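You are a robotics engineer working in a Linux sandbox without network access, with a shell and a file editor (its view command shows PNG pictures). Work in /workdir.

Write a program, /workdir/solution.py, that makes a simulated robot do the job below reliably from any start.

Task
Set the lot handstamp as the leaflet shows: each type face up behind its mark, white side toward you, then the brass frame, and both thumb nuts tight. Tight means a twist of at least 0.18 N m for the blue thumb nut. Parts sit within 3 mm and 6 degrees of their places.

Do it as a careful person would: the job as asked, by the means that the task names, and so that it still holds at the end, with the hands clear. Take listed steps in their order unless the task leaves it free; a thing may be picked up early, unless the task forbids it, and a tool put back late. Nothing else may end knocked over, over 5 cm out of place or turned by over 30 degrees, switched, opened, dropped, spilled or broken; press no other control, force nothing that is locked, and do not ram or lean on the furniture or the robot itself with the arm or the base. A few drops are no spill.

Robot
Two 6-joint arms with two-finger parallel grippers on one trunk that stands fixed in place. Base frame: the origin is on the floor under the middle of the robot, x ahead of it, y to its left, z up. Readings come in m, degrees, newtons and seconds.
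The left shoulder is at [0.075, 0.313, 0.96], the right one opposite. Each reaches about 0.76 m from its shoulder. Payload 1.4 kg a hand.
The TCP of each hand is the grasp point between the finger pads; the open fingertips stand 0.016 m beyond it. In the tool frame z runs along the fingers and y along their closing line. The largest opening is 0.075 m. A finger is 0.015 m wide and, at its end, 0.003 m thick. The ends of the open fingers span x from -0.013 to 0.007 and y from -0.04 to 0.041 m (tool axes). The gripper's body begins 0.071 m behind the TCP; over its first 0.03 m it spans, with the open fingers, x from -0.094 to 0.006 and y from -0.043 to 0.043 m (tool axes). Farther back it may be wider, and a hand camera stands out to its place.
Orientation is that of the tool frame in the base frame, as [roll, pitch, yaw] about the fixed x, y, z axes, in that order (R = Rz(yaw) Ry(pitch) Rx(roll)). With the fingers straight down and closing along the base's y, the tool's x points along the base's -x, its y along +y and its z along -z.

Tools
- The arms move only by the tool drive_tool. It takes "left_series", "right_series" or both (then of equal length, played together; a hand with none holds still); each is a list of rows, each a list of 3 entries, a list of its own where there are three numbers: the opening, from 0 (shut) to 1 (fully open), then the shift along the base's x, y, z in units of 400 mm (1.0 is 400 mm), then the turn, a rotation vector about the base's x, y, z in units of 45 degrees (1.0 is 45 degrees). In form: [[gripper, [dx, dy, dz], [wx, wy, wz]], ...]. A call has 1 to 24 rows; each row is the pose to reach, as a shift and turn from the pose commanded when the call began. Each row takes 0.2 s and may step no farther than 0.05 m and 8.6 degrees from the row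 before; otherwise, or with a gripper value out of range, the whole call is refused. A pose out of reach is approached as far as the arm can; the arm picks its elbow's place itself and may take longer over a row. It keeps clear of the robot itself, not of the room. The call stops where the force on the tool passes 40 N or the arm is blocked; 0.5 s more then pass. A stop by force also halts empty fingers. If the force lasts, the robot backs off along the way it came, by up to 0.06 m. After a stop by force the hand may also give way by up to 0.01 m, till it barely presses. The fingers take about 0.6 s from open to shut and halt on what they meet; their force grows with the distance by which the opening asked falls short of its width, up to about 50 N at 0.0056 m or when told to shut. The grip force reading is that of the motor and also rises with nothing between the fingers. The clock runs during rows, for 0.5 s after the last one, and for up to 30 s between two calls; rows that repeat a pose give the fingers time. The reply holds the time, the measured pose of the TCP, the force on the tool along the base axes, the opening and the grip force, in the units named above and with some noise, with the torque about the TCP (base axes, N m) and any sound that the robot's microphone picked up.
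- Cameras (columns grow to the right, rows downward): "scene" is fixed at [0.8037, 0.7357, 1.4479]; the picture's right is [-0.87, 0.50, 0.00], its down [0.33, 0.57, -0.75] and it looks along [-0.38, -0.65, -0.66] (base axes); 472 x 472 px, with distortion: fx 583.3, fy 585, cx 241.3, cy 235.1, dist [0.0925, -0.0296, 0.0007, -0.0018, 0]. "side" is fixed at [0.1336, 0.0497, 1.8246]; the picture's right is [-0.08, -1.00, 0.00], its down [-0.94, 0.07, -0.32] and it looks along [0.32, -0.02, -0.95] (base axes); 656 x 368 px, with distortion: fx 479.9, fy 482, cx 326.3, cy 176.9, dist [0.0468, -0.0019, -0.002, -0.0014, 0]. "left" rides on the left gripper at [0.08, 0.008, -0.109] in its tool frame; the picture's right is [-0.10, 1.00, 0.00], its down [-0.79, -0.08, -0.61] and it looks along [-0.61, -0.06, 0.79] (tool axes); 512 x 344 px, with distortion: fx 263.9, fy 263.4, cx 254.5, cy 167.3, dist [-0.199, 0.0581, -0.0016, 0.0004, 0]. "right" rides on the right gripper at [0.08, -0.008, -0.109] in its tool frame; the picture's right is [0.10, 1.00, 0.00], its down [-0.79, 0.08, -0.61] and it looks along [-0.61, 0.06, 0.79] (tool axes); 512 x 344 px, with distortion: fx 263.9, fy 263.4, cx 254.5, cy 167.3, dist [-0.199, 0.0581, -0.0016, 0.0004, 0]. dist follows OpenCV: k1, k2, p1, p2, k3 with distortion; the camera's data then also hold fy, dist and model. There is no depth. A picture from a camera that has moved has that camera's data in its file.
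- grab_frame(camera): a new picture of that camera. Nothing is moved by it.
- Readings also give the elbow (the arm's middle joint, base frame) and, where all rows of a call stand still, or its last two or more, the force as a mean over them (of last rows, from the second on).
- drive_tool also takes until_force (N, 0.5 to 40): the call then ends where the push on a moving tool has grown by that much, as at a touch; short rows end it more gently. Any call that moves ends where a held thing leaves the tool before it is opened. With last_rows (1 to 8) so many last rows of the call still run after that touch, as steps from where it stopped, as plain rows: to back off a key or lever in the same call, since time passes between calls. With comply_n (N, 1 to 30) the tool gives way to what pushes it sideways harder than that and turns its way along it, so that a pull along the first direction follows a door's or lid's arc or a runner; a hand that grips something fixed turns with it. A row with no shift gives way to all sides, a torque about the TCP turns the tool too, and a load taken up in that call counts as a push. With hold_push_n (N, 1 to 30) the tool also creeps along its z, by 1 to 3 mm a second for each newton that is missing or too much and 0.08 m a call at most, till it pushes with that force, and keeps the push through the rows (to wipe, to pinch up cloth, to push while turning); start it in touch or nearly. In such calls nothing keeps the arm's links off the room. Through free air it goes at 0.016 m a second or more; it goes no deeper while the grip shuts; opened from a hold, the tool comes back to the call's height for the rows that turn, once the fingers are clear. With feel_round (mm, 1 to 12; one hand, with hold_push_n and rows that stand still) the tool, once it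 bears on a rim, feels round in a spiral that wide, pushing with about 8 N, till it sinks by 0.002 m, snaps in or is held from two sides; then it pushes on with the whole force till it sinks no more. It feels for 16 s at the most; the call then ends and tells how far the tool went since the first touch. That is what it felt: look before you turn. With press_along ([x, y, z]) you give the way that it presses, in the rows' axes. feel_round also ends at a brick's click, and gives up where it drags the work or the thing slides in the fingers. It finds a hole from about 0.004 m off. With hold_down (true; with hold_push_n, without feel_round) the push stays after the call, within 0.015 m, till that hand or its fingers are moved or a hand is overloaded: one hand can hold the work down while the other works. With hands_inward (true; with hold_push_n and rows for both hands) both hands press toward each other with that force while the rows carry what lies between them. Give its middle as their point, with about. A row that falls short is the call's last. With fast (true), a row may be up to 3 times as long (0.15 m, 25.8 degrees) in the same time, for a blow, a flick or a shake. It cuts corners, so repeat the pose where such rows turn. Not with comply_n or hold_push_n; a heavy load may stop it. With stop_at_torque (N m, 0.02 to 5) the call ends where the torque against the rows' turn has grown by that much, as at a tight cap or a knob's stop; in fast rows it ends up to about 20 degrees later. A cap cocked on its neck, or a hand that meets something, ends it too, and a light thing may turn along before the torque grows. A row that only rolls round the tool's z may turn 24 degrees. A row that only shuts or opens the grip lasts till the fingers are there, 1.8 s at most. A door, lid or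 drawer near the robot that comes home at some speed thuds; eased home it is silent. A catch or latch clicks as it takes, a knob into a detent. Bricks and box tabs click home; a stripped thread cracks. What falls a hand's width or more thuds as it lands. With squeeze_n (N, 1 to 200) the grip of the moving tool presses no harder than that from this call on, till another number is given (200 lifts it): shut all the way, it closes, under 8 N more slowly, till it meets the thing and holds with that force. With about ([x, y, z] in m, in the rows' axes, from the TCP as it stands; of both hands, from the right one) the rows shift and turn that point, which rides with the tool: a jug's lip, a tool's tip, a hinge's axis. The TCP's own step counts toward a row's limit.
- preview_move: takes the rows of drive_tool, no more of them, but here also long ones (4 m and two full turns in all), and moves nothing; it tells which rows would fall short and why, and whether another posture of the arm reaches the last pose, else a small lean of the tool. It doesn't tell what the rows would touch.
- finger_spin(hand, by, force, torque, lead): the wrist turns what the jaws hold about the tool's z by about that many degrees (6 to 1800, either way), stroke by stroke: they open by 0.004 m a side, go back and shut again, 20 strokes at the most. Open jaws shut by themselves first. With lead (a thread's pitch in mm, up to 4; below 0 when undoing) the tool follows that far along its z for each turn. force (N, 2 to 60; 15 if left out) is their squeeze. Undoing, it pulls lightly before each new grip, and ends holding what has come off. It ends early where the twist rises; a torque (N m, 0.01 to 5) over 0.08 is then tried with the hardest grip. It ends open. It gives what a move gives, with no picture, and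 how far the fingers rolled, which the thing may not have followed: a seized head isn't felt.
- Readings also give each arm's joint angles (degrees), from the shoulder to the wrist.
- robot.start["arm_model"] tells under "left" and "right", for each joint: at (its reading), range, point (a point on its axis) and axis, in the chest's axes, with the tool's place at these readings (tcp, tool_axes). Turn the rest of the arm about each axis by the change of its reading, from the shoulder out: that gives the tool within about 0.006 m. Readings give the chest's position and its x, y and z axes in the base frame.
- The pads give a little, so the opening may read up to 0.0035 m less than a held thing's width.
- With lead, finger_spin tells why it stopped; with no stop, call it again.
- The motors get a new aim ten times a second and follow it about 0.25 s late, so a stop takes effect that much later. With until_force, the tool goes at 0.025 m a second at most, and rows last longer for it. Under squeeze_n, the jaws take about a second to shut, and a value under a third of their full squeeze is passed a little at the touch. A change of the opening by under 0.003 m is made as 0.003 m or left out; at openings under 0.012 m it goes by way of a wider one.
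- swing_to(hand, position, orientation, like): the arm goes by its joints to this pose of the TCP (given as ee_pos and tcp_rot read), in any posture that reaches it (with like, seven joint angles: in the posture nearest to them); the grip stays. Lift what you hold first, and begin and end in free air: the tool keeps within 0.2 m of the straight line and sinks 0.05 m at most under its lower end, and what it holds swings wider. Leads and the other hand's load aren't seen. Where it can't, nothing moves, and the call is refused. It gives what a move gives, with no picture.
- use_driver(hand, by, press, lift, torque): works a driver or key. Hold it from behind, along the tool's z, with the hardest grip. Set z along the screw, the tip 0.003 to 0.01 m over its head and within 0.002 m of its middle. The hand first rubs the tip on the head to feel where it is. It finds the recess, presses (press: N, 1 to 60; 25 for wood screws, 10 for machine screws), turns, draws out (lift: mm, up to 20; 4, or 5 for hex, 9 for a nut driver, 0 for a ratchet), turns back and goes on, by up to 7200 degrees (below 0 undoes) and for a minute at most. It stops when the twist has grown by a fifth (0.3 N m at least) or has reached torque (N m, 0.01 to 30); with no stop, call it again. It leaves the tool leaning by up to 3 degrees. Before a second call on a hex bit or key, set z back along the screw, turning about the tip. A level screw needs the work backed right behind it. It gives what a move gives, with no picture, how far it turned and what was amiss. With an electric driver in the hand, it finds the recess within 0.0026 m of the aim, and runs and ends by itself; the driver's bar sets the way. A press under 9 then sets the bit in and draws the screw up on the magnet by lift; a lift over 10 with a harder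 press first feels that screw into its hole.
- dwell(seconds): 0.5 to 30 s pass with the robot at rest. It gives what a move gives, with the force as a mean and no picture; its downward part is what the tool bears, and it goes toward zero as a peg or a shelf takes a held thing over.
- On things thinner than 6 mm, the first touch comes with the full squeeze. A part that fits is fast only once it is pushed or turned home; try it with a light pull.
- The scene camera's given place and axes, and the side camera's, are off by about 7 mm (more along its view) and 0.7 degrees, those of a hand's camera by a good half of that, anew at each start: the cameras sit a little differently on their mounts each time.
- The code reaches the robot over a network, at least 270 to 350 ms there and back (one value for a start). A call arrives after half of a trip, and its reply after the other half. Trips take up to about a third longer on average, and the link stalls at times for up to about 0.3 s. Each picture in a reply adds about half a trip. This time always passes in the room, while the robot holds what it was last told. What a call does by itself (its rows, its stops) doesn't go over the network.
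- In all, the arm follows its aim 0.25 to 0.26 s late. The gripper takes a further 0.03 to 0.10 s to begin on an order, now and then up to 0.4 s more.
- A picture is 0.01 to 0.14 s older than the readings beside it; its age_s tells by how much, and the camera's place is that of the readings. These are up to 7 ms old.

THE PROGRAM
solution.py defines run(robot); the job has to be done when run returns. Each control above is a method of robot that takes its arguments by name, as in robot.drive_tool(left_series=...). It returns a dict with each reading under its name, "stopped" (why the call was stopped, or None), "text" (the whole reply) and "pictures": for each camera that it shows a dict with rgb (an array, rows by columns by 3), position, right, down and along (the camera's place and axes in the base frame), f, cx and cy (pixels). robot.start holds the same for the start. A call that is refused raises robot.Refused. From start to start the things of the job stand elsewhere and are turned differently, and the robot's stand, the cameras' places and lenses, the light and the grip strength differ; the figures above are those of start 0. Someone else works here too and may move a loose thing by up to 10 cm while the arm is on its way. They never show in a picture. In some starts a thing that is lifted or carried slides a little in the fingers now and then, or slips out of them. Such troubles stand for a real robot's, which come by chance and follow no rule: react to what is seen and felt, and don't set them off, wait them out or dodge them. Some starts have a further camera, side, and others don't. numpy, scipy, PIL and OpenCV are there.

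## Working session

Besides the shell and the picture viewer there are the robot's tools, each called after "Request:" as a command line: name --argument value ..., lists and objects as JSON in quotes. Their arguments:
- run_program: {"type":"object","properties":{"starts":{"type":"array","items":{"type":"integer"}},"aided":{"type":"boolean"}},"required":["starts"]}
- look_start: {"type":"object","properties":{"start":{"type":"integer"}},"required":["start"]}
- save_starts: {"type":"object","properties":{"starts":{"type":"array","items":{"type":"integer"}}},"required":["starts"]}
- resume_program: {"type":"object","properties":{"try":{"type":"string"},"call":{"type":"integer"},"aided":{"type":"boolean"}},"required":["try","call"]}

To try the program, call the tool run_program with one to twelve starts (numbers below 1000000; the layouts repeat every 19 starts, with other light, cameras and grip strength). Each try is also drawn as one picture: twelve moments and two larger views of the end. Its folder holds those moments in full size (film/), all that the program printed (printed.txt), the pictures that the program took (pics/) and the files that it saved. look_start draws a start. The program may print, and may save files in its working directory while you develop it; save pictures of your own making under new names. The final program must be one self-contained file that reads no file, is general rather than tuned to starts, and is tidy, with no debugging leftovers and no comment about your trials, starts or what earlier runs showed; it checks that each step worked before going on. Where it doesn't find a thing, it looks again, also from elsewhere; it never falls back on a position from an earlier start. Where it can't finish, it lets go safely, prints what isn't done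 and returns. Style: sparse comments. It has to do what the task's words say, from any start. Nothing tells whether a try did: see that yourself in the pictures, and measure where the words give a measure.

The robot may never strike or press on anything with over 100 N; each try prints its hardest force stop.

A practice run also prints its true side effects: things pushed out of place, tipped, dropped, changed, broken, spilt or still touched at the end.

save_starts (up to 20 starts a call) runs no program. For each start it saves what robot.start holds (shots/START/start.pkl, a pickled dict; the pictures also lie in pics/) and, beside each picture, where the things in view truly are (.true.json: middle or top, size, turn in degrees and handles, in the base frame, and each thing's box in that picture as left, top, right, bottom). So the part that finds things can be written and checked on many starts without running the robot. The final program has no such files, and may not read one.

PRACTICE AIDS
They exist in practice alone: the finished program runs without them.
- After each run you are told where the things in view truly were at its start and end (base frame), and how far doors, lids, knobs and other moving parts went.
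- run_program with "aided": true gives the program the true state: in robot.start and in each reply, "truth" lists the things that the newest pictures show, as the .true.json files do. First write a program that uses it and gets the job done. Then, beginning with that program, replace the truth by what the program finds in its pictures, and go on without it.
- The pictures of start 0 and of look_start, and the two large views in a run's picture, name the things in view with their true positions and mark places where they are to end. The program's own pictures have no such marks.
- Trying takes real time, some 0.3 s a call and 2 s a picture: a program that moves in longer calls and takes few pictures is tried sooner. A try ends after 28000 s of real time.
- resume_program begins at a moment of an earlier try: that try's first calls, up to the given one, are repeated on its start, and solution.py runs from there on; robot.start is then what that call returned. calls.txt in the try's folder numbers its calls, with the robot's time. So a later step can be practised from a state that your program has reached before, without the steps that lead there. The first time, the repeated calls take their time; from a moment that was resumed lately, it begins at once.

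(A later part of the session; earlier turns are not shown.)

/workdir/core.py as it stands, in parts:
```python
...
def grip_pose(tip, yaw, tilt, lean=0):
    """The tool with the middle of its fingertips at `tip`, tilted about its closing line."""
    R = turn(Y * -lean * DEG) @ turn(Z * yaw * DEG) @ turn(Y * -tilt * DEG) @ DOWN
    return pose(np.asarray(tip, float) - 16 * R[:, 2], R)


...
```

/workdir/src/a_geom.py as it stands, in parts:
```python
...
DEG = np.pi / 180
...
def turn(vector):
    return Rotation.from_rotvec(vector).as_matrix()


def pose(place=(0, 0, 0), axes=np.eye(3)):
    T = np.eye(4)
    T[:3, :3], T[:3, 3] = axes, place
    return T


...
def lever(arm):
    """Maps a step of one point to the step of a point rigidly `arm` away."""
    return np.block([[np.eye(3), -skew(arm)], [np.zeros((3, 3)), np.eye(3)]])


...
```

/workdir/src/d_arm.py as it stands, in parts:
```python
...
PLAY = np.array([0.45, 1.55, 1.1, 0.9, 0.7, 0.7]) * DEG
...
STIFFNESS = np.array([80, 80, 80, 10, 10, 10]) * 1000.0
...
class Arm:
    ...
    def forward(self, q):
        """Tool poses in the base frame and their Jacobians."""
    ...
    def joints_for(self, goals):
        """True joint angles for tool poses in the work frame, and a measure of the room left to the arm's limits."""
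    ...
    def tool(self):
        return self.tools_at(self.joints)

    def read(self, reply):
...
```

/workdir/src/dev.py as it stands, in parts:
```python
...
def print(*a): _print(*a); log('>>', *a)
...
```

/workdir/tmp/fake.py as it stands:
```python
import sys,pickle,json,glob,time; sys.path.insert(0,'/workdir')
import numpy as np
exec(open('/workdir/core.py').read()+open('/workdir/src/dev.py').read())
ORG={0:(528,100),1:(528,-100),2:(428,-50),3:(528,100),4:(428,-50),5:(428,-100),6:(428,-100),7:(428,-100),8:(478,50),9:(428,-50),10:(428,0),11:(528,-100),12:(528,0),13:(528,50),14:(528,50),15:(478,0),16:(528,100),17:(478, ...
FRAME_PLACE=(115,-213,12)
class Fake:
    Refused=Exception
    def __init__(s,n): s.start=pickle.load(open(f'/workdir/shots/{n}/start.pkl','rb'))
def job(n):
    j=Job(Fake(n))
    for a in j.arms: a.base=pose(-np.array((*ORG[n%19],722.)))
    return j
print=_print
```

Request:
run_program --starts '[305,306,309,312,314,317]' --aided true

```text
start 305: the program ran to its end; ended at 1815 s after 850 calls; force stops 0; side effects: none; picture: runs/063_start305/film.png
truly, at the start (base frame, m): figure nine type middle [0.483, 0.205, 0.74], turned -90.0 degrees; figure two type middle [0.483, 0.117, 0.74], turned -90.0 degrees; letter l type middle [0.483, 0.073, 0.74], turned -90.0 degrees; figure three type middle [0.545, 0.161, 0.74], turned -90.0 degrees; figure seven type middle [0.545, 0.117, 0.74], turned -90.0 degrees; figure four type middle [0.545, 0.073, 0.74], turned -90.0 degrees; letter t type middle [0.483, -0.361, 0.74], turned -90.0 degrees; letter o type middle [0.483, -0.405, 0.74], turned -90.0 degrees; brass clamp frame middle [0.643, -0.313, 0.738], turned -90.0 degrees; blue thumb nut middle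 [0.546, -0.281, 0.728], turned 78.0 degrees; blue thumb nut middle [0.553, -0.365, 0.728], turned -90.0 degrees; packing carton front flap middle [0.57, 0.365, 0.87], turned to 6.0 degrees (shut -90.0, open 60.0); packing carton left flap middle [0.63, 0.45, 0.866], turned to 7.0 degrees (shut -90.0, open 60.0); packing carton right flap middle [0.63, 0.28, 0.866], turned to 5.0 degrees (shut -90.0, open 60.0); letter e type middle [0.483, 0.161, 0.74], turned -90.0 degrees; figure one type middle [0.483, -0.317, 0.74], turned -90.0 degrees
truly, at the end (base frame, m): figure nine type middle [0.528, -0.064, 0.756], turned -91.0 degrees; figure two type middle [0.528, -0.078, 0.756], turned -91.0 degrees; letter l type middle [0.527, -0.148, 0.756], turned -91.0 degrees; figure three type middle [0.528, -0.05, 0.756], turned -91.0 degrees; figure seven type middle [0.528, -0.091, 0.756], turned -91.0 degrees; figure four type middle [0.528, -0.106, 0.756], turned -90.0 degrees; letter t type middle [0.528, -0.12, 0.756], turned -91.0 degrees; letter o type middle [0.528, -0.134, 0.756], turned -91.0 degrees; brass clamp frame middle [0.528, -0.1, 0.752], turned 89.0 degrees; blue thumb nut middle [0.529, -0.005, 0.762], turned -172.0 degrees; blue thumb nut middle [0.527, -0.193, 0.762], turned 52.0 degrees; packing carton front flap middle [0.57, 0.365, 0.87], turned to 6.0 degrees (shut -90.0, open 60.0); figure one type middle [0.483, -0.317, 0.74], turned -90.0 degrees; letter f type middle [0.483, -0.273, 0.74], turned -90.0 degrees; dispatch card middle [0.53, 0.6, 0.71], turned -87.0 degrees; packing carton left flap middle [0.63, 0.45, 0.866], turned to 7.0 degrees (shut -90.0, open 60.0)
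truly, parts that move: packing carton front flap turns from -90 (shut) to 60 (open) degrees: 6 at the start, 6 to 6 on the way, 6 at the end; packing carton left flap turns from -90 (shut) to 60 (open) degrees: 7 at the start, 7 to 7 on the way, 7 at the end; packing carton right flap turns from -90 (shut) to 60 (open) degrees: 5 at the start, 5 to 5 on the way, 5 at the end
Trouble: dropped
Trouble: dropped
Trouble: dropped
The handstamp is set.

start 306: the program ran to its end; ended at 1949 s after 842 calls; force stops 0; side effects: none; picture: runs/063_start306/film.png
truly, at the start (base frame, m): figure nine type middle [0.383, 0.255, 0.74], turned -90.0 degrees; figure two type middle [0.383, 0.167, 0.74], turned -90.0 degrees; letter l type middle [0.383, 0.123, 0.74], turned -90.0 degrees; figure three type middle [0.445, 0.211, 0.74], turned -90.0 degrees; figure seven type middle [0.445, 0.167, 0.74], turned -90.0 degrees; figure four type middle [0.445, 0.123, 0.74], turned -90.0 degrees; letter t type middle [0.383, -0.311, 0.74], turned -90.0 degrees; letter o type middle [0.383, -0.355, 0.74], turned -90.0 degrees; brass clamp frame middle [0.543, -0.263, 0.738], turned -90.0 degrees; blue thumb nut middle [0.444, -0.261, 0.728], turned -50.0 degrees; blue thumb nut middle [0.453, -0.315, 0.728], turned -90.0 degrees; packing carton front flap middle [0.47, 0.415, 0.87], turned to 6.0 degrees (shut -90.0, open 60.0); letter f type middle [0.383, -0.223, 0.74], turned -90.0 degrees; figure one type middle [0.383, -0.267, 0.74], turned -90.0 degrees; packing carton left flap middle [0.53, 0.5, 0.866], turned to 7.0 degrees (shut -90.0, open 60.0); packing carton right flap middle [0.53, 0.33, 0.866], turned to 5.0 degrees (shut -90.0,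 open 60.0)
truly, at the end (base frame, m): figure nine type middle [0.428, -0.014, 0.756], turned -91.0 degrees; figure two type middle [0.428, -0.027, 0.756], turned -90.0 degrees; letter l type middle [0.427, -0.097, 0.756], turned -90.0 degrees; figure three type middle [0.428, 0.0, 0.756], turned -91.0 degrees; figure seven type middle [0.427, -0.041, 0.756], turned -90.0 degrees; figure four type middle [0.428, -0.056, 0.756], turned -90.0 degrees; letter t type middle [0.427, -0.069, 0.756], turned -90.0 degrees; letter o type middle [0.427, -0.083, 0.756], turned -90.0 degrees; brass clamp frame middle [0.427, -0.05, 0.752], turned -90.0 degrees; blue thumb nut middle [0.428, 0.045, 0.762], turned -124.0 degrees; blue thumb nut middle [0.427, -0.143, 0.762], turned 101.0 degrees; packing carton front flap middle [0.47, 0.415, 0.87], turned to 6.0 degrees (shut -90.0, open 60.0); packing carton left flap middle [0.53, 0.5, 0.866], turned to 7.0 degrees (shut -90.0, open 60.0); figure one type middle [0.383, -0.266, 0.74], turned -90.0 degrees; packing carton right flap middle [0.53, 0.33, 0.866], turned to 5.0 degrees (shut -90.0, open 60.0); packing carton middle [0.53, 0.415, 0.773], turned -90.0 degrees
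truly, parts that move: packing carton front flap turns from -90 (shut) to 60 (open) degrees: 6 at the start, 6 to 6 on the way, 6 at the end; packing carton left flap turns from -90 (shut) to 60 (open) degrees: 7 at the start, 7 to 7 on the way, 7 at the end; packing carton right flap turns from -90 (shut) to 60 (open) degrees: 5 at the start, 5 to 5 on the way, 5 at the end; packing carton back flap turns from -90 (shut) to 60 (open) degrees: 4 at the start, 4 to 4 on the way, 4 at the end
Trouble: dropped
Trouble: dropped
Trouble: dropped
Trouble: the nut is not on its stud
Trouble: no room for the fingers at the nut
Trouble: dropped
The handstamp is set.

start 309: the program ran to its end; ended at 2725 s after 906 calls; force stops 0; side effects: none; picture: runs/063_start309/film.png
truly, at the start (base frame, m): figure nine type middle [0.383, 0.205, 0.74], turned -90.0 degrees; figure two type middle [0.383, 0.117, 0.74], turned -90.0 degrees; letter l type middle [0.383, 0.073, 0.74], turned -90.0 degrees; figure three type middle [0.445, 0.161, 0.74], turned -90.0 degrees; figure seven type middle [0.445, 0.117, 0.74], turned -90.0 degrees; figure four type middle [0.445, 0.058, 0.74], turned 176.0 degrees; letter t type middle [0.383, -0.361, 0.74], turned -90.0 degrees; letter o type middle [0.383, -0.405, 0.74], turned -90.0 degrees; brass clamp frame middle [0.543, -0.313, 0.738], turned -90.0 degrees; blue thumb nut middle [0.453, -0.295, 0.728], turned -90.0 degrees; blue thumb nut middle [0.471, -0.35, 0.728], turned -124.0 degrees; packing carton front flap middle [0.47, 0.365, 0.87], turned to 6.0 degrees (shut -90.0, open 60.0); packing carton left flap middle [0.53, 0.45, 0.866], turned to 7.0 degrees (shut -90.0, open 60.0); letter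 f type middle [0.383, -0.273, 0.74], turned -90.0 degrees; figure one type middle [0.383, -0.317, 0.74], turned -90.0 degrees; packing carton right flap middle [0.53, 0.28, 0.866], turned to 5.0 degrees (shut -90.0, open 60.0)
truly, at the end (base frame, m): figure nine type middle [0.429, -0.063, 0.756], turned -90.0 degrees; figure two type middle [0.429, -0.077, 0.756], turned -90.0 degrees; letter l type middle [0.383, 0.073, 0.74], turned -90.0 degrees; figure three type middle [0.429, -0.049, 0.756], turned -90.0 degrees; figure seven type middle [0.429, -0.091, 0.756], turned -90.0 degrees; figure four type middle [0.429, -0.105, 0.756], turned -90.0 degrees; letter t type middle [0.429, -0.118, 0.756], turned -90.0 degrees; letter o type middle [0.478, -0.152, 0.74], turned -88.0 degrees; brass clamp frame middle [0.543, -0.313, 0.738], turned -90.0 degrees; blue thumb nut middle [0.453, -0.295, 0.728], turned -90.0 degrees; blue thumb nut middle [0.471, -0.35, 0.728], turned -124.0 degrees; packing carton front flap middle [0.47, 0.365, 0.87], turned to 6.0 degrees (shut -90.0, open 60.0); packing carton left flap middle [0.53, 0.45, 0.866], turned to 7.0 degrees (shut -90.0, open 60.0); dispatch card middle [0.43, 0.6, 0.71], turned -87.0 degrees; figure one type middle [0.383, -0.317, 0.74], turned -90.0 degrees; packing carton right flap middle [0.53, 0.28, 0.866], turned to 5.0 degrees (shut -90.0, open 60.0)
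truly, parts that move: packing carton front flap turns from -90 (shut) to 60 (open) degrees: 6 at the start, 6 to 6 on the way, 6 at the end; packing carton left flap turns from -90 (shut) to 60 (open) degrees: 7 at the start, 7 to 7 on the way, 7 at the end; packing carton right flap turns from -90 (shut) to 60 (open) degrees: 5 at the start, 5 to 5 on the way, 5 at the end; packing carton back flap turns from -90 (shut) to 60 (open) degrees: 4 at the start, 4 to 4 on the way, 4 at the end
Trouble: dropped
Trouble: dropped
Trouble: dropped
Trouble: dropped
Trouble: the type O would not go into the slot
Trouble: dropped
Trouble: the type O was not found
Trouble: the type O was not found
Trouble: the type O was not found
Trouble: the type O was not found
Trouble: the type O was not found
Trouble: the type O was not found
Stopped: the type O was not found
Not done: type O, type L, the brass frame, a tight thumb nut, a tight thumb nut

start 312: the program ran to its end; ended at 2295 s after 1116 calls; force stops 0; side effects: none; picture: runs/063_start312/film.png
truly, at the start (base frame, m): figure nine type middle [0.43, 0.369, 0.74], turned 12.0 degrees; figure two type middle [0.433, 0.267, 0.74], turned -90.0 degrees; letter l type middle [0.433, 0.223, 0.74], turned -90.0 degrees; figure three type middle [0.495, 0.311, 0.74], turned -90.0 degrees; figure seven type middle [0.495, 0.267, 0.74], turned -90.0 degrees; figure four type middle [0.495, 0.223, 0.74], turned -90.0 degrees; letter t type middle [0.433, -0.211, 0.74], turned -90.0 degrees; letter o type middle [0.433, -0.255, 0.74], turned -90.0 degrees; brass clamp frame middle [0.593, -0.163, 0.738], turned -90.0 degrees; blue thumb nut middle [0.503, -0.145, 0.728], turned -90.0 degrees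; blue thumb nut middle [0.514, -0.21, 0.728], turned -145.0 degrees; letter e type middle [0.433, 0.311, 0.74], turned -90.0 degrees; stamp leaflet middle [0.61, 0.168, 0.867], turned -90.0 degrees; figure five type middle [0.495, 0.355, 0.74], turned -90.0 degrees; handstamp block middle [0.478, 0.05, 0.744], turned -90.0 degrees; packing carton right flap middle [0.58, 0.43, 0.866], turned to 5.0 degrees (shut -90.0, open 60.0)
truly, at the end (base frame, m): figure nine type middle [0.478, 0.086, 0.756], turned -91.0 degrees; figure two type middle [0.477, 0.072, 0.756], turned -91.0 degrees; letter l type middle [0.477, 0.001, 0.756], turned -90.0 degrees; figure three type middle [0.478, 0.1, 0.756], turned -91.0 degrees; figure seven type middle [0.477, 0.058, 0.756], turned -91.0 degrees; figure four type middle [0.477, 0.043, 0.756], turned -90.0 degrees; letter t type middle [0.477, 0.029, 0.756], turned -90.0 degrees; letter o type middle [0.477, 0.015, 0.756], turned -90.0 degrees; brass clamp frame middle [0.477, 0.05, 0.752], turned -90.0 degrees; blue thumb nut middle [0.477, -0.043, 0.762], turned 19.0 degrees; blue thumb nut middle [0.478, 0.145, 0.762], turned 60.0 degrees; packing carton front flap middle [0.52, 0.515, 0.87], turned to 6.0 degrees (shut -90.0, open 60.0); letter e type middle [0.433, 0.311, 0.74], turned -90.0 degrees; packing carton right flap middle [0.58, 0.43, 0.866], turned to 5.0 degrees (shut -90.0, open 60.0); figure five type middle [0.495, 0.355, 0.74], turned -90.0 degrees; packing carton left flap middle [0.58, 0.6, 0.866], turned to 7.0 degrees (shut -90.0, open 60.0)
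truly, parts that move: packing carton right flap turns from -90 (shut) to 60 (open) degrees: 5 at the start, 5 to 5 on the way, 5 at the end; packing carton front flap turns from -90 (shut) to 60 (open) degrees: 6 at the start, 6 to 6 on the way, 6 at the end; packing carton left flap turns from -90 (shut) to 60 (open) degrees: 7 at the start, 7 to 7 on the way, 7 at the end
Trouble: dropped
Trouble: no room for the fingers at the type ?
Trouble: no room for the fingers at the type ?
Trouble: no room for the fingers at the type ?
Trouble: dropped
Trouble: dropped
Trouble: dropped
Trouble: dropped
The handstamp is set.

start 314: the program ran to its end; ended at 1803 s after 843 calls; force stops 0; side effects: none; picture: runs/063_start314/film.png
truly, at the start (base frame, m): figure nine type middle [0.383, 0.305, 0.74], turned -90.0 degrees; figure two type middle [0.383, 0.217, 0.74], turned -90.0 degrees; letter l type middle [0.383, 0.173, 0.74], turned -90.0 degrees; figure three type middle [0.445, 0.261, 0.74], turned -90.0 degrees; figure seven type middle [0.445, 0.217, 0.74], turned -90.0 degrees; figure four type middle [0.445, 0.173, 0.74], turned -90.0 degrees; letter t type middle [0.383, -0.261, 0.74], turned -90.0 degrees; letter o type middle [0.383, -0.305, 0.74], turned -90.0 degrees; brass clamp frame middle [0.543, -0.213, 0.738], turned -90.0 degrees; blue thumb nut middle [0.448, -0.176, 0.728], turned 29.0 degrees; blue thumb nut middle [0.453, -0.265, 0.728], turned -90.0 degrees; letter f type middle [0.383, -0.173, 0.74], turned -90.0 degrees; figure one type middle [0.383, -0.217, 0.74], turned -90.0 degrees; packing carton front flap middle [0.47, 0.465, 0.87], turned to 6.0 degrees (shut -90.0, open 60.0); handstamp block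 middle [0.428, 0.0, 0.744], turned -90.0 degrees; packing carton right flap middle [0.53, 0.381, 0.866], turned to 5.0 degrees (shut -90.0, open 60.0)
truly, at the end (base frame, m): figure nine type middle [0.428, 0.035, 0.756], turned -90.0 degrees; figure two type middle [0.428, 0.022, 0.756], turned -90.0 degrees; letter l type middle [0.427, -0.047, 0.756], turned -90.0 degrees; figure three type middle [0.428, 0.049, 0.756], turned -90.0 degrees; figure seven type middle [0.428, 0.008, 0.756], turned -90.0 degrees; figure four type middle [0.428, -0.006, 0.756], turned -90.0 degrees; letter t type middle [0.428, -0.02, 0.756], turned -90.0 degrees; letter o type middle [0.427, -0.034, 0.756], turned -90.0 degrees; brass clamp frame middle [0.427, 0.002, 0.752], turned -90.0 degrees; blue thumb nut middle [0.429, 0.095, 0.762], turned -69.0 degrees; blue thumb nut middle [0.427, -0.093, 0.762], turned -9.0 degrees; packing carton front flap middle [0.47, 0.465, 0.87], turned to 6.0 degrees (shut -90.0, open 60.0); packing carton left flap middle [0.53, 0.55, 0.866], turned to 7.0 degrees (shut -90.0, open 60.0); packing carton right flap middle [0.53, 0.381, 0.866], turned to 5.0 degrees (shut -90.0, open 60.0); letter e type middle [0.383, 0.261, 0.74], turned -90.0 degrees; figure five type middle [0.445, 0.305, 0.74], turned -90.0 degrees
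truly, parts that move: packing carton front flap turns from -90 (shut) to 60 (open) degrees: 6 at the start, 6 to 6 on the way, 6 at the end; packing carton right flap turns from -90 (shut) to 60 (open) degrees: 5 at the start, 5 to 5 on the way, 5 at the end; packing carton left flap turns from -90 (shut) to 60 (open) degrees: 7 at the start, 7 to 7 on the way, 7 at the end; packing carton back flap turns from -90 (shut) to 60 (open) degrees: 4 at the start, 4 to 4 on the way, 4 at the end
Trouble: dropped
Trouble: dropped
Trouble: dropped
Trouble: stopped in row 6 (right hand): the held thing left the tool; the commanded pose is now the measured one
Trouble: dropped
Trouble: the nut is not where it was
The handstamp is set.

start 317: the program ran to its end; ended at 757 s after 376 calls; force stops 0; side effects: none; picture: runs/063_start317/film.png
truly, at the start (base frame, m): figure nine type middle [0.483, 0.355, 0.74], turned -90.0 degrees; figure two type middle [0.483, 0.267, 0.74], turned -90.0 degrees; letter l type middle [0.483, 0.223, 0.74], turned -90.0 degrees; figure three type middle [0.545, 0.311, 0.74], turned -90.0 degrees; figure seven type middle [0.545, 0.267, 0.74], turned -90.0 degrees; figure four type middle [0.545, 0.223, 0.74], turned -90.0 degrees; letter t type middle [0.483, -0.211, 0.74], turned -90.0 degrees; letter o type middle [0.483, -0.264, 0.74], turned 34.0 degrees; brass clamp frame middle [0.643, -0.163, 0.738], turned -90.0 degrees; blue thumb nut middle [0.54, -0.156, 0.728], turned -29.0 degrees; blue thumb nut middle [0.553, -0.215, 0.728], turned -90.0 degrees; packing carton front flap middle [0.57, 0.515, 0.87], turned to 6.0 degrees (shut -90.0, open 60.0); packing carton left flap middle [0.63, 0.6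, 0.866], turned to 7.0 degrees (shut -90.0, open 60.0); packing carton right flap middle [0.63, 0.43, 0.866], turned to 5.0 degrees (shut -90.0, open 60.0); letter e type middle [0.483, 0.311, 0.74], turned -90.0 degrees; figure five type middle [0.545, 0.355, 0.74], turned -90.0 degrees
truly, at the end (base frame, m): figure nine type middle [0.483, 0.355, 0.74], turned -90.0 degrees; figure two type middle [0.483, 0.267, 0.74], turned -90.0 degrees; letter l type middle [0.528, -0.001, 0.756], turned -90.0 degrees; figure three type middle [0.545, 0.311, 0.74], turned -90.0 degrees; figure seven type middle [0.529, 0.055, 0.756], turned -90.0 degrees; figure four type middle [0.528, 0.041, 0.756], turned -90.0 degrees; letter t type middle [0.528, 0.027, 0.756], turned -90.0 degrees; letter o type middle [0.529, 0.013, 0.756], turned -90.0 degrees; brass clamp frame middle [0.643, -0.163, 0.738], turned -90.0 degrees; blue thumb nut middle [0.54, -0.156, 0.728], turned -29.0 degrees; blue thumb nut middle [0.553, -0.215, 0.728], turned -90.0 degrees; handstamp block middle [0.529, 0.049, 0.744], turned -90.0 degrees; stamp board middle [0.594, 0.05, 0.722], turned -90.0 degrees; letter f type middle [0.483, -0.123, 0.74], turned -90.0 degrees; stamp leaflet middle [0.66, 0.168, 0.867], turned -90.0 degrees; figure one type middle [0.483, -0.167, 0.74], turned -90.0 degrees
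truly, parts that move: packing carton front flap turns from -90 (shut) to 60 (open) degrees: 6 at the start, 6 to 6 on the way, 6 at the end; packing carton left flap turns from -90 (shut) to 60 (open) degrees: 7 at the start, 7 to 7 on the way, 7 at the end; packing carton right flap turns from -90 (shut) to 60 (open) degrees: 5 at the start, 5 to 5 on the way, 5 at the end
ck (most recent call last):
  File "solution.py", line 2484, in wrapped
    try: return step(*b)
                ~~~~^^^^
  File "solution.py", line 2111, in add_type
    self.check_line()
    ~~~~~~~~~~~~~~~^^
  File "solution.py", line 2494, in g
    out = f(self, *a, **k)
  File "solution.py", line 2142, in check_line
    offsets, wrong = self.offsets(self.line), []
                     ~~~~~~~~~~~~^^^^^^^^^^^
  File "solution.py", line 2137, in offsets
    offsets = [self.offset(body) if offset is None else offset for body, offset in zip(types, offsets)]
               ~~~~~~~~~~~^^^^^^
  File "solution.py", line 2494, in g
    out = f(self, *a, **k)
  File "solution.py", line 2121, in offset
    mark = self.block.T @ pose((0, (LINE.index(body.name[-1]) - 3.5) * PITCH, SLOT_FLOOR))
                                    ~~~~~~~~~~^^^^^^^^^^^^^^^
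ValueError: substring not found

Trouble: substring not found
Traceback (most recent call last):
  File "solution.py", line 2517, in run
    try: main(p)
         ~~~~^^^
  File "solution.py", line 2603, in main
    job = Dev(robot); finish(job, job.do)
                      ~~~~~~^^^^^^^^^^^^^
  File "solution.py", line 2523, in finish
    try: stage()
         ~~~~~^^
  File "solution.py", line 2355, in do
    self.set_line()
    ~~~~~~~~~~~~~^^
  File "solution.py", line 2163, in set_line
    self.persist(self.add_type)
    ~~~~~~~~~~~~^^^^^^^^^^^^^^^
  File "solution.py", line 2487, in persist
    try: return super().persist(wrapped, *a, **k)
                ~~~~~~~~~~~~~~~^^^^^^^^^^^^^^^^^^
  File "solution.py", line 1972, in persist
    return step(*arguments)
  File "solution.py", line 2484, in wrapped
    try: return step(*b)
                ~~~~^^^^
  File "solution.py", line 2111, in add_type
    self.check_line()
    ~~~~~~~~~~~~~~~^^
  File "solution.py", line 2494, in g
    out = f(self, *a, **k)
  File "solution.py", line 2142, in check_line
    offsets, wrong = self.offsets(self.line), []
                     ~~~~~~~~~~~~^^^^^^^^^^^
  File "solution.py", line 2137, in offsets
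    offsets = [self.offset(body) if offset is None else offset for body, offset in zip(types, offsets)]
               ~~~~~~~~~~~^^^^^^
  File "solution.py", line 2494, in g
    out = f(self, *a, **k)
  File "solution.py", line 2121, in offset
    mark = self.block.T @ pose((0, (LINE.index(body.name[-1]) - 3.5) * PITCH, SLOT_FLOOR))
                                    ~~~~~~~~~~^^^^^^^^^^^^^^^
ValueError: substring not found
```

```bash
cd /workdir; grep -n "" runs/063_start309/trace.txt | awk -F: '/would not go into/{f=$1} {a[NR]=$0} END{for(i=f-42;i<f+75;i++) print a[i]}' | cut -c1-200
```

```text
236:   stock +type T[0.0 -35.2 16.0 | -0.0 0.1 2.2]!
237:  pick right type T[0.0 -35.2 16.0 | -0.0 0.1 2.2] y-90 t10 c0.5
238:    k103 r t590 0.82 [0.2 0.6 1.5 | 0.1 -0.2 0.2] block:98/205 4:57/26 T:57/41  
239:    k104 r t594 0.75 [0.5 -0.5 0.2 | -0.1 0.1 -0.1] block:90/235 2:96/44 7:84/20 4:71/45 T:62/49  
240:     send 2 [-0.0 -40.0 51.7 | 7.6 8.2 -89.9] F[0.3, 1.3, -0.3] M[0.03, 0.0, 0.01] o15.4 f17
241:    k105 r t600 0.82 [0.4 0.4 0.1 | 0.0 0.0 -0.0] block:97/206 2:100/46 9:100/1 7:90/19 4:77/57 T:26/43  
242:    k106 r t602 0.87 [0.4 -0.5 0.3 | 0.1 -0.1 -0.1] block:95/175 4:55/36 T:64/58 held [0.6 -35.6 59.5 | 0.6 0.6 -0.3]  TRUE[1.2 1.8 0.7] y0 t1/1
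243:    k107 r t605 0.80 [1.4 -1.3 0.3 | 0.0 -0.1 -0.3] block:95/155 7:83/19 4:45/43 T:57/56 held [-2.1 -26.2 57.8 | -0.2 3.7 -0.2]  TRUE[0.9 1.1 0.5] y0 t5/4
244:    k108 r t608 0.82 [0.1 -0.0 -0.1 | -0.1 0.0 0.0] block:98/161 2:97/47 9:100/51 7:95/26 4:52/49 T:70/41 held [-2.8 -23.5 32.2 | -0.4 4.4 -0.2]  TRUE[0.4 1.4 0.1] y0 t5/4
245:     work [-2.8 -19.0 23.9 | 0.4 5.5 -0.1] F[0.4, -2.8, 9.0] M[-0.09, 0.13, 0.02] o15.4 f17
246:    k109 r t616 0.82 [-0.7 0.4 -0.3 | 0.0 0.1 0.0] block:97/165 2:92/54 9:100/53 7:95/27 4:53/49 T:59/44 held [-2.4 -22.1 33.7 | 0.4 3.8 0.3]  TRUE[1.2 1.2 0.6] y1 t5/4
247:     work [-2.0 -18.4 23.6 | 0.7 5.0 -0.0] F[-0.5, -2.3, 9.3] M[-0.07, 0.15, 0.03] o15.4 f17
248:    k110 r t626 0.84 [-0.1 0.2 -0.2 | -0.0 0.0 0.0] block:98/166 2:92/53 9:100/56 7:100/27 4:50/48 T:66/42 held [-2.9 -23.2 31.4 | -0.1 4.3 0.0]  TRUE[ 0.5  1.2 -0.1] y-0 t5/4
249:     work [-2.4 -18.5 23.6 | 0.8 5.3 -0.1] F[0.9, -2.5, 7.6] M[-0.09, 0.18, 0.02] o15.4 f17
250:    k111 r t636 0.85 [-0.0 -0.3 -0.0 | -0.1 0.0 -0.1] block:95/168 2:92/54 9:100/53 7:95/28 4:62/42 T:69/41 held [-2.8 -23.7 32.7 | -0.5 4.1 -0.1]  TRUE[1.5 1.5 0.6] y0 t5/4
251:     work [-1.7 -18.5 23.4 | 0.9 5.3 0.0] F[1.0, -2.0, 7.7] M[-0.09, 0.19, 0.04] o15.4 f18
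252:     work [-0.3 -18.4 15.3 | 0.1 0.3 -0.4] F[-0.8, -3.1, 7.4] M[0.01, -0.07, 0.04] o15.4 f17
253:    k112 r t649 0.86 [0.2 -0.9 0.4 | 0.2 0.0 -0.2] block:96/149 2:100/38 3:28/6 9:100/40 7:88/20 4:77/44 T:59/25 held [-0.3 -19.2 15.7 | 0.4 0.6 -0.5]  TRUE[1.2 1.3 0.5] y1 t1/1
254:    k113 r t652 0.82 [-0.0 -0.1 -0.2 | -0.2 0.0 -0.0] block:87/187 2:96/33 9:100/56 7:100/15 4:76/32 T:44/28  
255:  offset type T[-0.1 -19.6 15.9 | -0.0 0.0 -0.0] -> 1.7
256:done add_type clock 652 cpu 8
257:checkpoint c339 call 339
258:  pick right type O[-45.6 -305.5 0.0 | 0.2 -0.1 -0.3] y-90 t0 c0.2
259:    k114 r t657 0.79 [0.8 3.6 -0.5 | 0.3 0.2 0.4] O:71/62  
260:    k115 r t660 0.81 [0.4 -0.5 0.1 | -0.1 0.0 -0.0] O:74/72  
261:     send 2 [-43.9 -308.3 38.0 | -0.2 -0.1 -90.1] F[0.3, -0.1, -0.2] M[0.0, 0.0, -0.01] o15.4 f16
262:    k116 r t667 0.78 [-0.2 -0.1 -0.6 | -0.0 0.1 -0.1] O:73/63  
263:    k117 r t669 0.79 [-0.4 -0.2 1.3 | 0.1 0.1 -0.2] O:66/58 held [-44.9 -305.1 45.7 | 0.2 0.6 -0.2]  TRUE[ 0.7  0.2 -0.4] y0 t1/1
264:    k118 r t673 0.85 [2.8 -1.7 0.0 | 0.2 -0.5 -0.2] block:97/169 O:70/59 4:72/31 T:57/45 held [-0.3 -39.5 58.0 | 0.0 3.8 -0.4]  TRUE[1.1 1.5 0.3] y0 t5/4
265:     settle 1.5 [0.9 0.5 2.0 | 0.1 -0.2 0.0] F[0.9, 0.4, -0.7] M[-0.03, 0.03, 0.02] o15.4 f17
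266:    k119 r t676 0.82 [-0.9 0.8 -0.4 | 0.0 0.0 0.2] block:95/163 2:92/36 O:56/41 7:94/20 4:88/34 T:55/44 held [-3.9 -36.1 31.2 | 0.0 4.0 0.3]  TRUE[ 0.6  1.1 -0.9] y1 t5/4
267:     work [-1.9 -31.5 24.4 | 0.4 4.9 0.1] F[0.7, -0.3, 7.6] M[-0.02, 0.14, 0.01] o15.4 f17
268:    k120 r t684 0.87 [-0.2 1.2 0.1 | 0.2 -0.1 0.2] block:93/164 2:92/34 O:59/47 7:100/18 4:74/27 T:66/39 held [-2.9 -36.4 33.9 | -0.5 4.2 0.3]  TRUE[ 0.6  0.3 -0.6] y1 t5/4
269:     work [-2.2 -31.0 24.2 | 0.6 5.0 -0.1] F[1.2, -1.6, 9.0] M[-0.05, 0.12, 0.04] o15.4 f16
270:     settle 1.5 [1.1 -0.1 2.1 | -0.1 -0.2 -0.1] F[-0.4, 0.5, -0.8] M[-0.02, 0.03, 0.0] o15.4 f17
271:    k121 r t694 0.84 [-0.3 -0.2 -0.1 | 0.0 0.0 0.0] block:97/162 2:96/36 O:56/41 7:94/20 4:89/34 T:61/42 held [-3.6 -36.7 30.8 | 0.2 4.2 0.1]  TRUE[ 1.3  0.8 -0.5] y1 t5/4
272:     work [-1.8 -31.8 24.6 | 0.3 4.8 0.3] F[1.0, -0.4, 6.8] M[0.0, 0.12, 0.02] o15.4 f17
273:    k122 r t703 0.84 [-0.2 0.6 0.0 | 0.1 0.0 0.1] block:98/161 2:96/35 O:56/41 7:94/20 4:73/33 T:58/45 held [-3.9 -36.1 31.8 | 0.0 4.2 0.1]  TRUE[ 0.6  1.1 -0.5] y1 t5/4
274:     work [-1.0 -32.6 24.3 | 0.1 4.7 0.4] F[0.9, -0.3, 6.7] M[-0.01, 0.1, -0.01] o15.4 f16
275:     settle 1.5 [2.0 0.8 2.5 | 0.1 -0.5 0.1] F[0.2, 0.1, -0.3] M[-0.01, 0.0, 0.01] o15.4 f17
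276:    k123 r t714 0.84 [0.7 -1.2 0.2 | 0.0 -0.1 -0.2] block:96/171 2:100/33 O:59/40 7:100/20 4:80/31 T:61/42 held [-3.7 -39.2 30.6 | -0.5 4.4 -0.3]  TRUE[ 1.3  1.  -0.3] y0 t6/4
277:     work [-2.5 -32.1 24.6 | 0.2 5.0 0.3] F[0.4, -0.6, 6.8] M[-0.08, 0.12, -0.05] o15.4 f16
278:>> Trouble: the type O would not go into the slot
279:  clear_hand
280:     send 3 [-0.4 -35.6 62.1 | -3.5 4.5 -89.6] F[0.2, -0.9, 1.0] M[-0.01, 0.0, -0.02] o15.4 f16
281:     send 4 [-0.6 -36.6 101.6 | -3.6 4.6 -89.8] F[1.4, 0.6, -0.3] M[-0.01, 0.0, 0.0] o15.4 f17
282:    k124 r t727 0.82 [0.3 0.1 -0.2 | 0.0 -0.1 0.1] block:95/163 O:71/57 T:52/39 held [-3.4 -33.2 64.0 | 0.7 5.1 0.2]  TRUE[ 0.9  1.4 -0.7] y1 t6/5
283:  put right [-56.0 0.0 0.0 | 0.0 0.0 30.0]
284:    k125 r t732 0.79 [-0.7 0.3 -1.0 | -0.4 -0.0 0.0] block:86/270 2:62/87 O:78/63 9:67/88 7:75/73 4:81/56 T:100/4 held [-57.7 -0.8 32.0 | -0.6 0.7 30.1]  TRUE[0.5 1.6 1.2] y1 t2/1
285:    k126 r t739 0.79 [-0.5 -0.8 -0.6 | -0.3 0.0 -0.1] block:88/372 2:65/82 O:83/63 7:75/70 4:76/35  
286:  check_line
287:  view_from [-0.2 15.2 46.6] 50
288:    k127 r t743 0.78 [0.2 -1.4 -0.6 | -0.1 -0.0 -0.1] block:81/344  
289:  offset type 3[-0.1 49.6 15.9 | -0.0 0.0 -0.0] -> -0.2
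290:  offset type 9[-0.1 35.8 15.9 | -0.0 0.0 -0.0] -> 0.3
291:  offset type 2[-0.1 22.4 15.9 | -0.0 0.0 -0.0] -> 1.0
292:  offset type 7[-0.1 8.5 15.9 | -0.0 0.0 -0.0] -> 1.4
293:  offset type 4[-0.1 -5.8 15.9 | -0.0 0.0 -0.0] -> 1.3
294:  offset type T[-0.1 -19.3 15.9 | -0.0 0.0 -0.0] -> 1.9
295:  pick right type O[-58.1 -2.0 -0.0 | -0.0 -0.0 29.3] y-90 t0 c1.0
296:    k128 r t748 0.82 [0.2 1.0 -0.7 | -0.1 -0.1 -0.1] block:90/360 2:63/81 O:80/65 7:72/69 4:77/39  
297:    k129 r t751 0.82 [-0.4 -0.1 0.6 | 0.0 0.1 0.1] block:86/282 2:74/93 O:74/89 9:69/96 7:79/80 4:76/33  
298:     send 2 [-55.7 -4.9 37.2 | -0.1 0.0 -58.4] F[-0.4, -0.1, 1.1] M[0.04, 0.01, -0.01] o15.4 f17
299:    k130 r t758 0.79 [0.4 -0.7 -0.6 | 0.1 0.1 -0.1] block:80/215 2:83/103 3:77/122 O:79/65 9:77/107 7:87/91 4:86/38  
300:    k131 r t760 0.82 [0.0 -0.2 0.0 | -0.1 -0.1 0.0] block:85/285 2:63/81 O:81/66 7:75/70 4:77/62 T:83/25 held [-57.6 -1.6 44.0 | -0.1 0.7 31.8]  TRUE[1.4 0.5 0.3] y1 t1/1
301:     send 9 [-2.4 -41.8 95.4 | -3.1 3.1 -89.7] F[-0.7, -0.2, 0.2] M[-0.02, 0.02, 0.0] o41.3 f0
302:   DROP type O [-5.1 -37.4 58.4 | -0.0 4.5 0.5]
303:>> Trouble: dropped
304:  clear_hand
305:     send 3 [-2.8 -41.5 95.4 | -3.2 3.0 -89.6] F[-0.7, -0.7, -0.3] M[0.04, 0.01, -0.02] o0.0 f45
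306:  check_line
307:  view_from [-0.1 15.2 46.6] 50
308:    k132 r t776 0.82 [-0.4 -1.5 0.5 | 0.1 -0.1 -0.1] block:76/419  
309:  offset type 3[-0.1 49.7 15.9 | -0.0 0.0 -0.0] -> -0.1
310:  offset type 9[-0.1 35.6 15.9 | -0.0 0.0 -0.0] -> 0.0
311:  offset type 2[-0.1 22.3 15.9 | -0.0 0.0 -0.0] -> 0.9
312:  offset type 7[-0.1 8.3 15.9 | -0.0 0.0 -0.0] -> 1.2
313:  offset type 4[-0.1 -5.5 15.9 | -0.0 0.0 -0.0] -> 1.5
314:  offset type T[-0.1 -19.4 15.9 | -0.0 0.0 -0.0] -> 1.8
315:  view_from [ -4.  -37.1  15. ] 90
316:    k133 r t779 0.81 [-0.9 2.0 0.2 | 0.1 0.0 0.4] block:87/412  
317:   spot type 0.00 type ? mid[  6.6 -43.   58.2] t167 TRUE O[ 50. -52.  18.] y2 t141
318:   stock +type ?[10.2 -41.2 75.5 | 173.2 -1.9 -17.4]
319:  view_from [  6.5 -43.1  57.3] 55 None 88.1 0
320:    k134 r t788 0.74 [0.5 1.7 0.8 | 0.3 -0.1 0.1] block:84/189 ?:2/62  
321:   spot type 0.00 type ? mid[ 46.8 -53.4  19.6] t162 TRUE O[ 50. -52.  18.] y2 t141
322:   stock -type ?[10.2 -41.2 75.5 | 173.2 -1.9 -17.4] +type ?[51.2 -50.1 36.5 | -2.2 -164.8 15.8]
323:  view_from [ 46.6 -53.5  18.7] 55 None 357.1 0
324:    k135 r t796 0.85 [-0.5 -1.3 -0.3 | -0.1 0.1 -0.0] block:83/408 4:87/77 T:87/100 ?:45/33  
325:   spot type 0.00 type ? mid[ 44.  -52.2  19.1] t161 TRUE O[ 50. -52.  18.] y2 t141
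326:  view_from [ 43.7 -52.4  18.2] 55 None 447.2 4
327:    k136 r t809 0.81 [0.2 -0.5 0.3 | 0.2 -0.1 -0.1] block:85/526 T:81/45 ?:21/28  
328:   spot type 0.00 TRUE O[ 50. -52.  18.] y2 t141
329:   stock -type ?[49.3 -49.8 35.9 | -2.1 -162.3 11.9]
330:  view_from [-10   0  15] 90
331:    k137 r t827 0.85 [0.6 -1.3 -0.3 | -0.2 -0.1 -0.2] block:86/406  
332:   spot type 0.00 TRUE O[ 50. -52.  18.] y2 t141
333:  view_from [ 45 -60  15] 90
334:    k138 r t837 0.85 [-0.7 2.0 0.3 | 0.0 0.1 0.2] block:85/419  
335:   spot type 0.00 type ? mid[ 30.5 -54.3  25.9] t143 TRUE O[ 50. -52.  18.] y2 t141
336:   stock +type ?[41.2 -52.9 40.0 | 167.1 6.7 -56.4]
337:  view_from [ 29.9 -54.4  25.1] 55 None 363.8 0
338:    k139 r t846 0.82 [0.9 -1.5 -0.3 | -0.0 0.1 -0.2] block:83/412 4:77/73 T:86/85 ?:17/16  
339:   spot type 0.00 type ? mid[ 32.8 -54.9  26.6] t145 TRUE O[ 50. -52.  18.] y2 t141
340:   stock -type ?[41.2 -52.9 40.0 | 167.1 6.7 -56.4] +type ?[42.7 -52.9 41.3 | 167.5 13.2 -51.9]
341:  view_from [ 32.3 -55.   25.8] 55 None 458.5 8
342:    k140 r t856 0.76 [0.3 0.6 -0.0 | 0.1 0.1 -0.1] block:88/298 ?:12/35  
343:   spot type 0.00 type ? mid[ 41.6 -54.4  13.2] t109 TRUE O[ 50. -52.  18.] y2 t141
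344:   stock -type ?[42.7 -52.9 41.3 | 167.5 13.2 -51.9] +type ?[57.9 -58.5 18.8 | -18.2 -107.1 -6.0]
345:  view_from [ 40.7 -54.2  12.9] 55 None 689.9 8
346:    k141 r t871 0.78 [-1.2 0.9 -0.2 | -0.2 0.0 0.2] block:85/266 2:74/129 7:84/115 4:83/99 T:66/87 ?:70/15  
347:   spot type 0.00 type ? mid[ 42.6 -53.2  13.6] t107 TRUE O[ 50. -52.  18.] y2 t141
348:  view_from [ 41.8 -53.   13.3] 55 None 777.5 12
349:    k142 r t886 0.78 [0.6 -0.7 0.3 | 0.1 -0.2 -0.1] block:85/528 T:89/40 ?:41/14  
350:   spot type 0.00 type ? mid[ 42.6 -53.2  13.6] t107 TRUE O[ 50. -52.  18.] y2 t141
351:  view_from [ -10 -145   15] 90
352:    k143 r t905 0.76 [-0.1 1.3 -0.1 | -0.1 0.2 0.1] block:78/396  
```

```bash
cd /workdir; cat > tmp/w1.py <<'E'
import sys,glob,re
for d in sorted(sum((glob.glob('runs/%s_*'%n) for n in sys.argv[1:]),[])):
    try: L=open(d+'/trace.txt').read().split('\n')
    except OSError: continue
    out=[];cur=[];side=''
    for l in L:
        if l.startswith('  pick'): side=l.split()[1][0]+l.split(']')[1].split()[0]+l.split(']')[1].split()[1]
        if l.startswith('     work'):
            v=[float(x) for x in re.findall(r'-?\d+\.\d+',l)]
            if v[4]>2.5: cur.append('%.1f/%.0f'%(v[0],v[2]))
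        if (l.startswith('done') or 'Trouble' in l) and cur: out.append(('' if len(cur)==1 else side+':')+','.join(cur)); cur=[]
    if out: print(d[5:],int(d.split('start')[1])%19,' '.join(out))
E
python tmp/w1.py 05[5-9] 063 | cut -c1-330
```

```text
056_start200 10 2.3/17 0.0/17 ly-90t10:-1.1/24,-1.1/24,0.3/17 -0.1/17 ly-90t10:-0.9/25,-0.0/18 ry90t30:-1.8/23,-1.7/22 ry90t30:-1.4/23,-2.1/23,-2.8/24,-2.9/24,-0.8/17 -0.5/18
056_start202 12 1.8/16 0.5/22 -0.8/16 -1.0/17 -0.4/17 ry-90t20:-1.3/24,0.1/17 0.0/18 -0.0/18
056_start205 15 2.2/20 0.6/18 0.5/17 0.9/17 0.1/17
057_start205 15 1.5/17
057_start213 4 -1.0/16 -1.0/18 -1.1/17 -0.1/17
057_start219 10 ly-90t0:1.9/24,2.3/16 ly-90t0:0.1/25,-0.6/25,0.5/18 ly-90t0:-0.6/24,0.4/17 0.4/16 -0.1/16
057_start222 13 0.8/18 -0.8/17 -0.6/17 -0.7/18 -0.6/18 -0.5/17 -0.3/18 -0.3/18
057_start226 17 2.3/17 1.4/17 0.8/18 0.5/17 0.1/16 0.5/17 -0.2/16 ly-90t25:0.7/17,0.5/17,0.1/17,-0.6/17,-0.4/17 -0.3/18
059_start230 2 0.6/18 -1.0/18 -0.7/17 -0.9/17 -0.6/19 0.3/16 -0.2/16 -1.7/16
059_start231 3 -0.4/18 0.1/16 0.5/18 0.3/15 ly90t10:-0.9/25,0.5/17 0.5/18 -0.5/18 1.7/18
059_start233 5 -0.8/16 -1.1/18 0.2/17 -0.6/18 -1.1/16 -0.5/16 ry-90t0:-0.9/24,-2.6/24,-1.5/24,-1.4/24,0.2/18 ry90t30:-2.6/24,-2.7/24,-2.4/24,-3.1/24,-2.0/24
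059_start235 7 0.1/17 ry90t0:-1.2/25,0.7/17 ry90t0:-1.0/25,-1.3/25,-0.8/25,0.1/17 2.9/17 0.9/17 ry90t0:-2.2/25,0.7/18 ry90t25:-1.8/24,-0.2/16 ry90t0:-0.6/25,0.8/17 1.0/18
059_start237 9 -1.2/16 -0.5/18 -0.5/18 -0.9/18 -0.4/18 0.3/16 -0.6/16 -0.8/17
059_start239 11 -0.1/15 0.1/17 0.2/16 0.2/17 0.4/16 ry-90t10:-0.6/25,1.0/18 1.3/18 -0.1/17
059_start241 13 0.4/16 -0.1/18 -0.2/18 -0.9/17 -0.6/18 0.3/17 -0.6/18 -0.1/18
059_start243 15 1.3/18 0.0/16 -0.6/18 0.5/17 0.2/18 -0.1/17 0.6/16 ly-90t25:1.0/18,-0.4/17
063_start305 1 -1.2/16 -0.1/18 0.2/16 0.3/17 -0.0/17 0.8/19 ry-90t0:-0.5/25,1.2/18 0.3/17
063_start306 2 0.0/16 -0.3/17 -0.8/17 0.2/17 -0.4/17 -0.3/16 ry-90t20:-1.2/23,-1.8/23,-2.3/23,-2.3/23,-0.6/16 -1.3/17
063_start309 5 -0.8/16 -0.0/17 -0.4/17 -1.0/18 ry90t35:-1.0/24,-1.9/24,-0.1/17 ry-90t10:-2.8/24,-2.0/24,-2.4/24,-1.7/23 ry-90t0:-1.9/24,-2.2/24,-1.8/25,-1.0/24,-2.5/25
063_start312 8 1.9/18 -0.3/17 -0.7/16 0.5/17 0.2/18 ry90t30:-0.5/24,-0.3/18 ry90t30:-1.0/24,-0.9/14 -0.5/18
063_start314 10 2.5/15 1.6/18 1.2/17 0.0/17 0.4/18 -0.5/17 -0.6/16 -0.8/18
063_start317 13 1.1/17 -1.0/18 ly90t25:-0.8/20,0.3/21 -0.4/17 -1.1/17
```

```bash
cd /workdir; cat > tmp/k1.py <<'E'
exec(open('/workdir/tmp/fake.py').read())
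np.set_printoptions(precision=2)
for n in (5,10,15,12,0):
    j=job(n)
    for arm in j.arms:
        for yaw,tilt in ((90,0),(-90,0),(90,30),(-90,20)):
            T=pose((0,-30*-arm.mirror,24),turn(Y*4*DEG))@grip_pose(Z*21,yaw,tilt)
            q,room=arm.joints_for(T)
            if room<8: continue
            Tb,J=arm.forward(q); tool=arm.base@Tb; foot=np.array([0,-30*-arm.mirror,24])
            Jf=(lever(foot-tool[:3,3])@J)[:3]
            K=inv(Jf@np.diag(1/STIFFNESS)@Jf.T)
            fr=np.abs(inv(J.T)[:3])@(PLAY/2*STIFFNESS)
            print(n,arm.side[0],yaw,tilt,'K',np.diag(K),'xz %.2f yz %.2f xy %.2f'%(K[0,2],K[1,2],K[0,1]),'F(4,0,-10)',K@(4,0,-10),'F(8,0,-3)',K@(8,0,-3),'lag',np.abs(Jf)@(PLAY/2))
E
python tmp/k1.py
```

```text
5 l -90 20 K [0.12 0.14 0.31] xz -0.05 yz 0.08 xy 0.00 F(4,0,-10) [ 0.98 -0.81 -3.32] F(8,0,-3) [ 1.09 -0.24 -1.34] lag [8.73 7.91 9.63]
5 r 90 0 K [0.12 0.15 0.42] xz -0.05 yz 0.02 xy -0.03 F(4,0,-10) [ 0.99 -0.32 -4.39] F(8,0,-3) [ 1.11 -0.29 -1.67] lag [9.24 6.83 7.5 ]
5 r -90 0 K [0.11 0.18 0.48] xz -0.06 yz -0.10 xy -0.00 F(4,0,-10) [ 1.06  1.01 -5.1 ] F(8,0,-3) [ 1.05  0.28 -1.96] lag [9.87 5.45 7.51]
5 r 90 30 K [0.11 0.2  0.51] xz -0.08 yz -0.13 xy 0.01 F(4,0,-10) [ 1.29  1.36 -5.49] F(8,0,-3) [ 1.14  0.46 -2.22] lag [10.06  5.26  7.67]
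10 l -90 0 K [0.12 0.13 0.33] xz -0.04 yz -0.00 xy 0.02 F(4,0,-10) [ 0.87  0.1  -3.45] F(8,0,-3) [ 1.1   0.17 -1.29] lag [8.54 7.67 8.34]
10 l -90 20 K [0.12 0.15 0.4 ] xz -0.06 yz 0.08 xy 0.01 F(4,0,-10) [ 1.11 -0.81 -4.3 ] F(8,0,-3) [ 1.12 -0.19 -1.72] lag [9.46 7.29 8.43]
10 r 90 0 K [0.12 0.13 0.33] xz -0.04 yz 0.00 xy -0.02 F(4,0,-10) [ 0.87 -0.1  -3.45] F(8,0,-3) [ 1.1  -0.17 -1.28] lag [8.54 7.67 8.35]
10 r 90 30 K [0.12 0.19 0.44] xz -0.08 yz -0.14 xy 0.01 F(4,0,-10) [ 1.27  1.44 -4.71] F(8,0,-3) [ 1.18  0.48 -1.96] lag [9.77 6.85 8.82]
15 l -90 20 K [0.11 0.14 0.33] xz -0.06 yz 0.07 xy 0.00 F(4,0,-10) [ 1.05 -0.65 -3.56] F(8,0,-3) [ 1.09 -0.18 -1.47] lag [9.33 6.93 9.08]
15 r 90 30 K [0.12 0.17 0.35] xz -0.07 yz -0.11 xy 0.01 F(4,0,-10) [ 1.2   1.12 -3.83] F(8,0,-3) [ 1.15  0.41 -1.65] lag [9.65 6.54 9.46]
12 r 90 30 K [0.12 0.16 0.29] xz -0.06 yz -0.08 xy 0.01 F(4,0,-10) [ 1.12  0.88 -3.14] F(8,0,-3) [ 1.14  0.36 -1.38] lag [ 9.24  6.21 10.13]
0 l 90 0 K [0.11 0.15 0.31] xz -0.05 yz 0.06 xy -0.00 F(4,0,-10) [ 0.98 -0.6  -3.34] F(8,0,-3) [ 1.06 -0.21 -1.37] lag [9.2  5.13 9.09]
0 l -90 20 K [0.11 0.14 0.32] xz -0.06 yz 0.04 xy -0.00 F(4,0,-10) [ 1.02 -0.43 -3.41] F(8,0,-3) [ 1.06 -0.13 -1.41] lag [9.29 5.49 8.99]
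```

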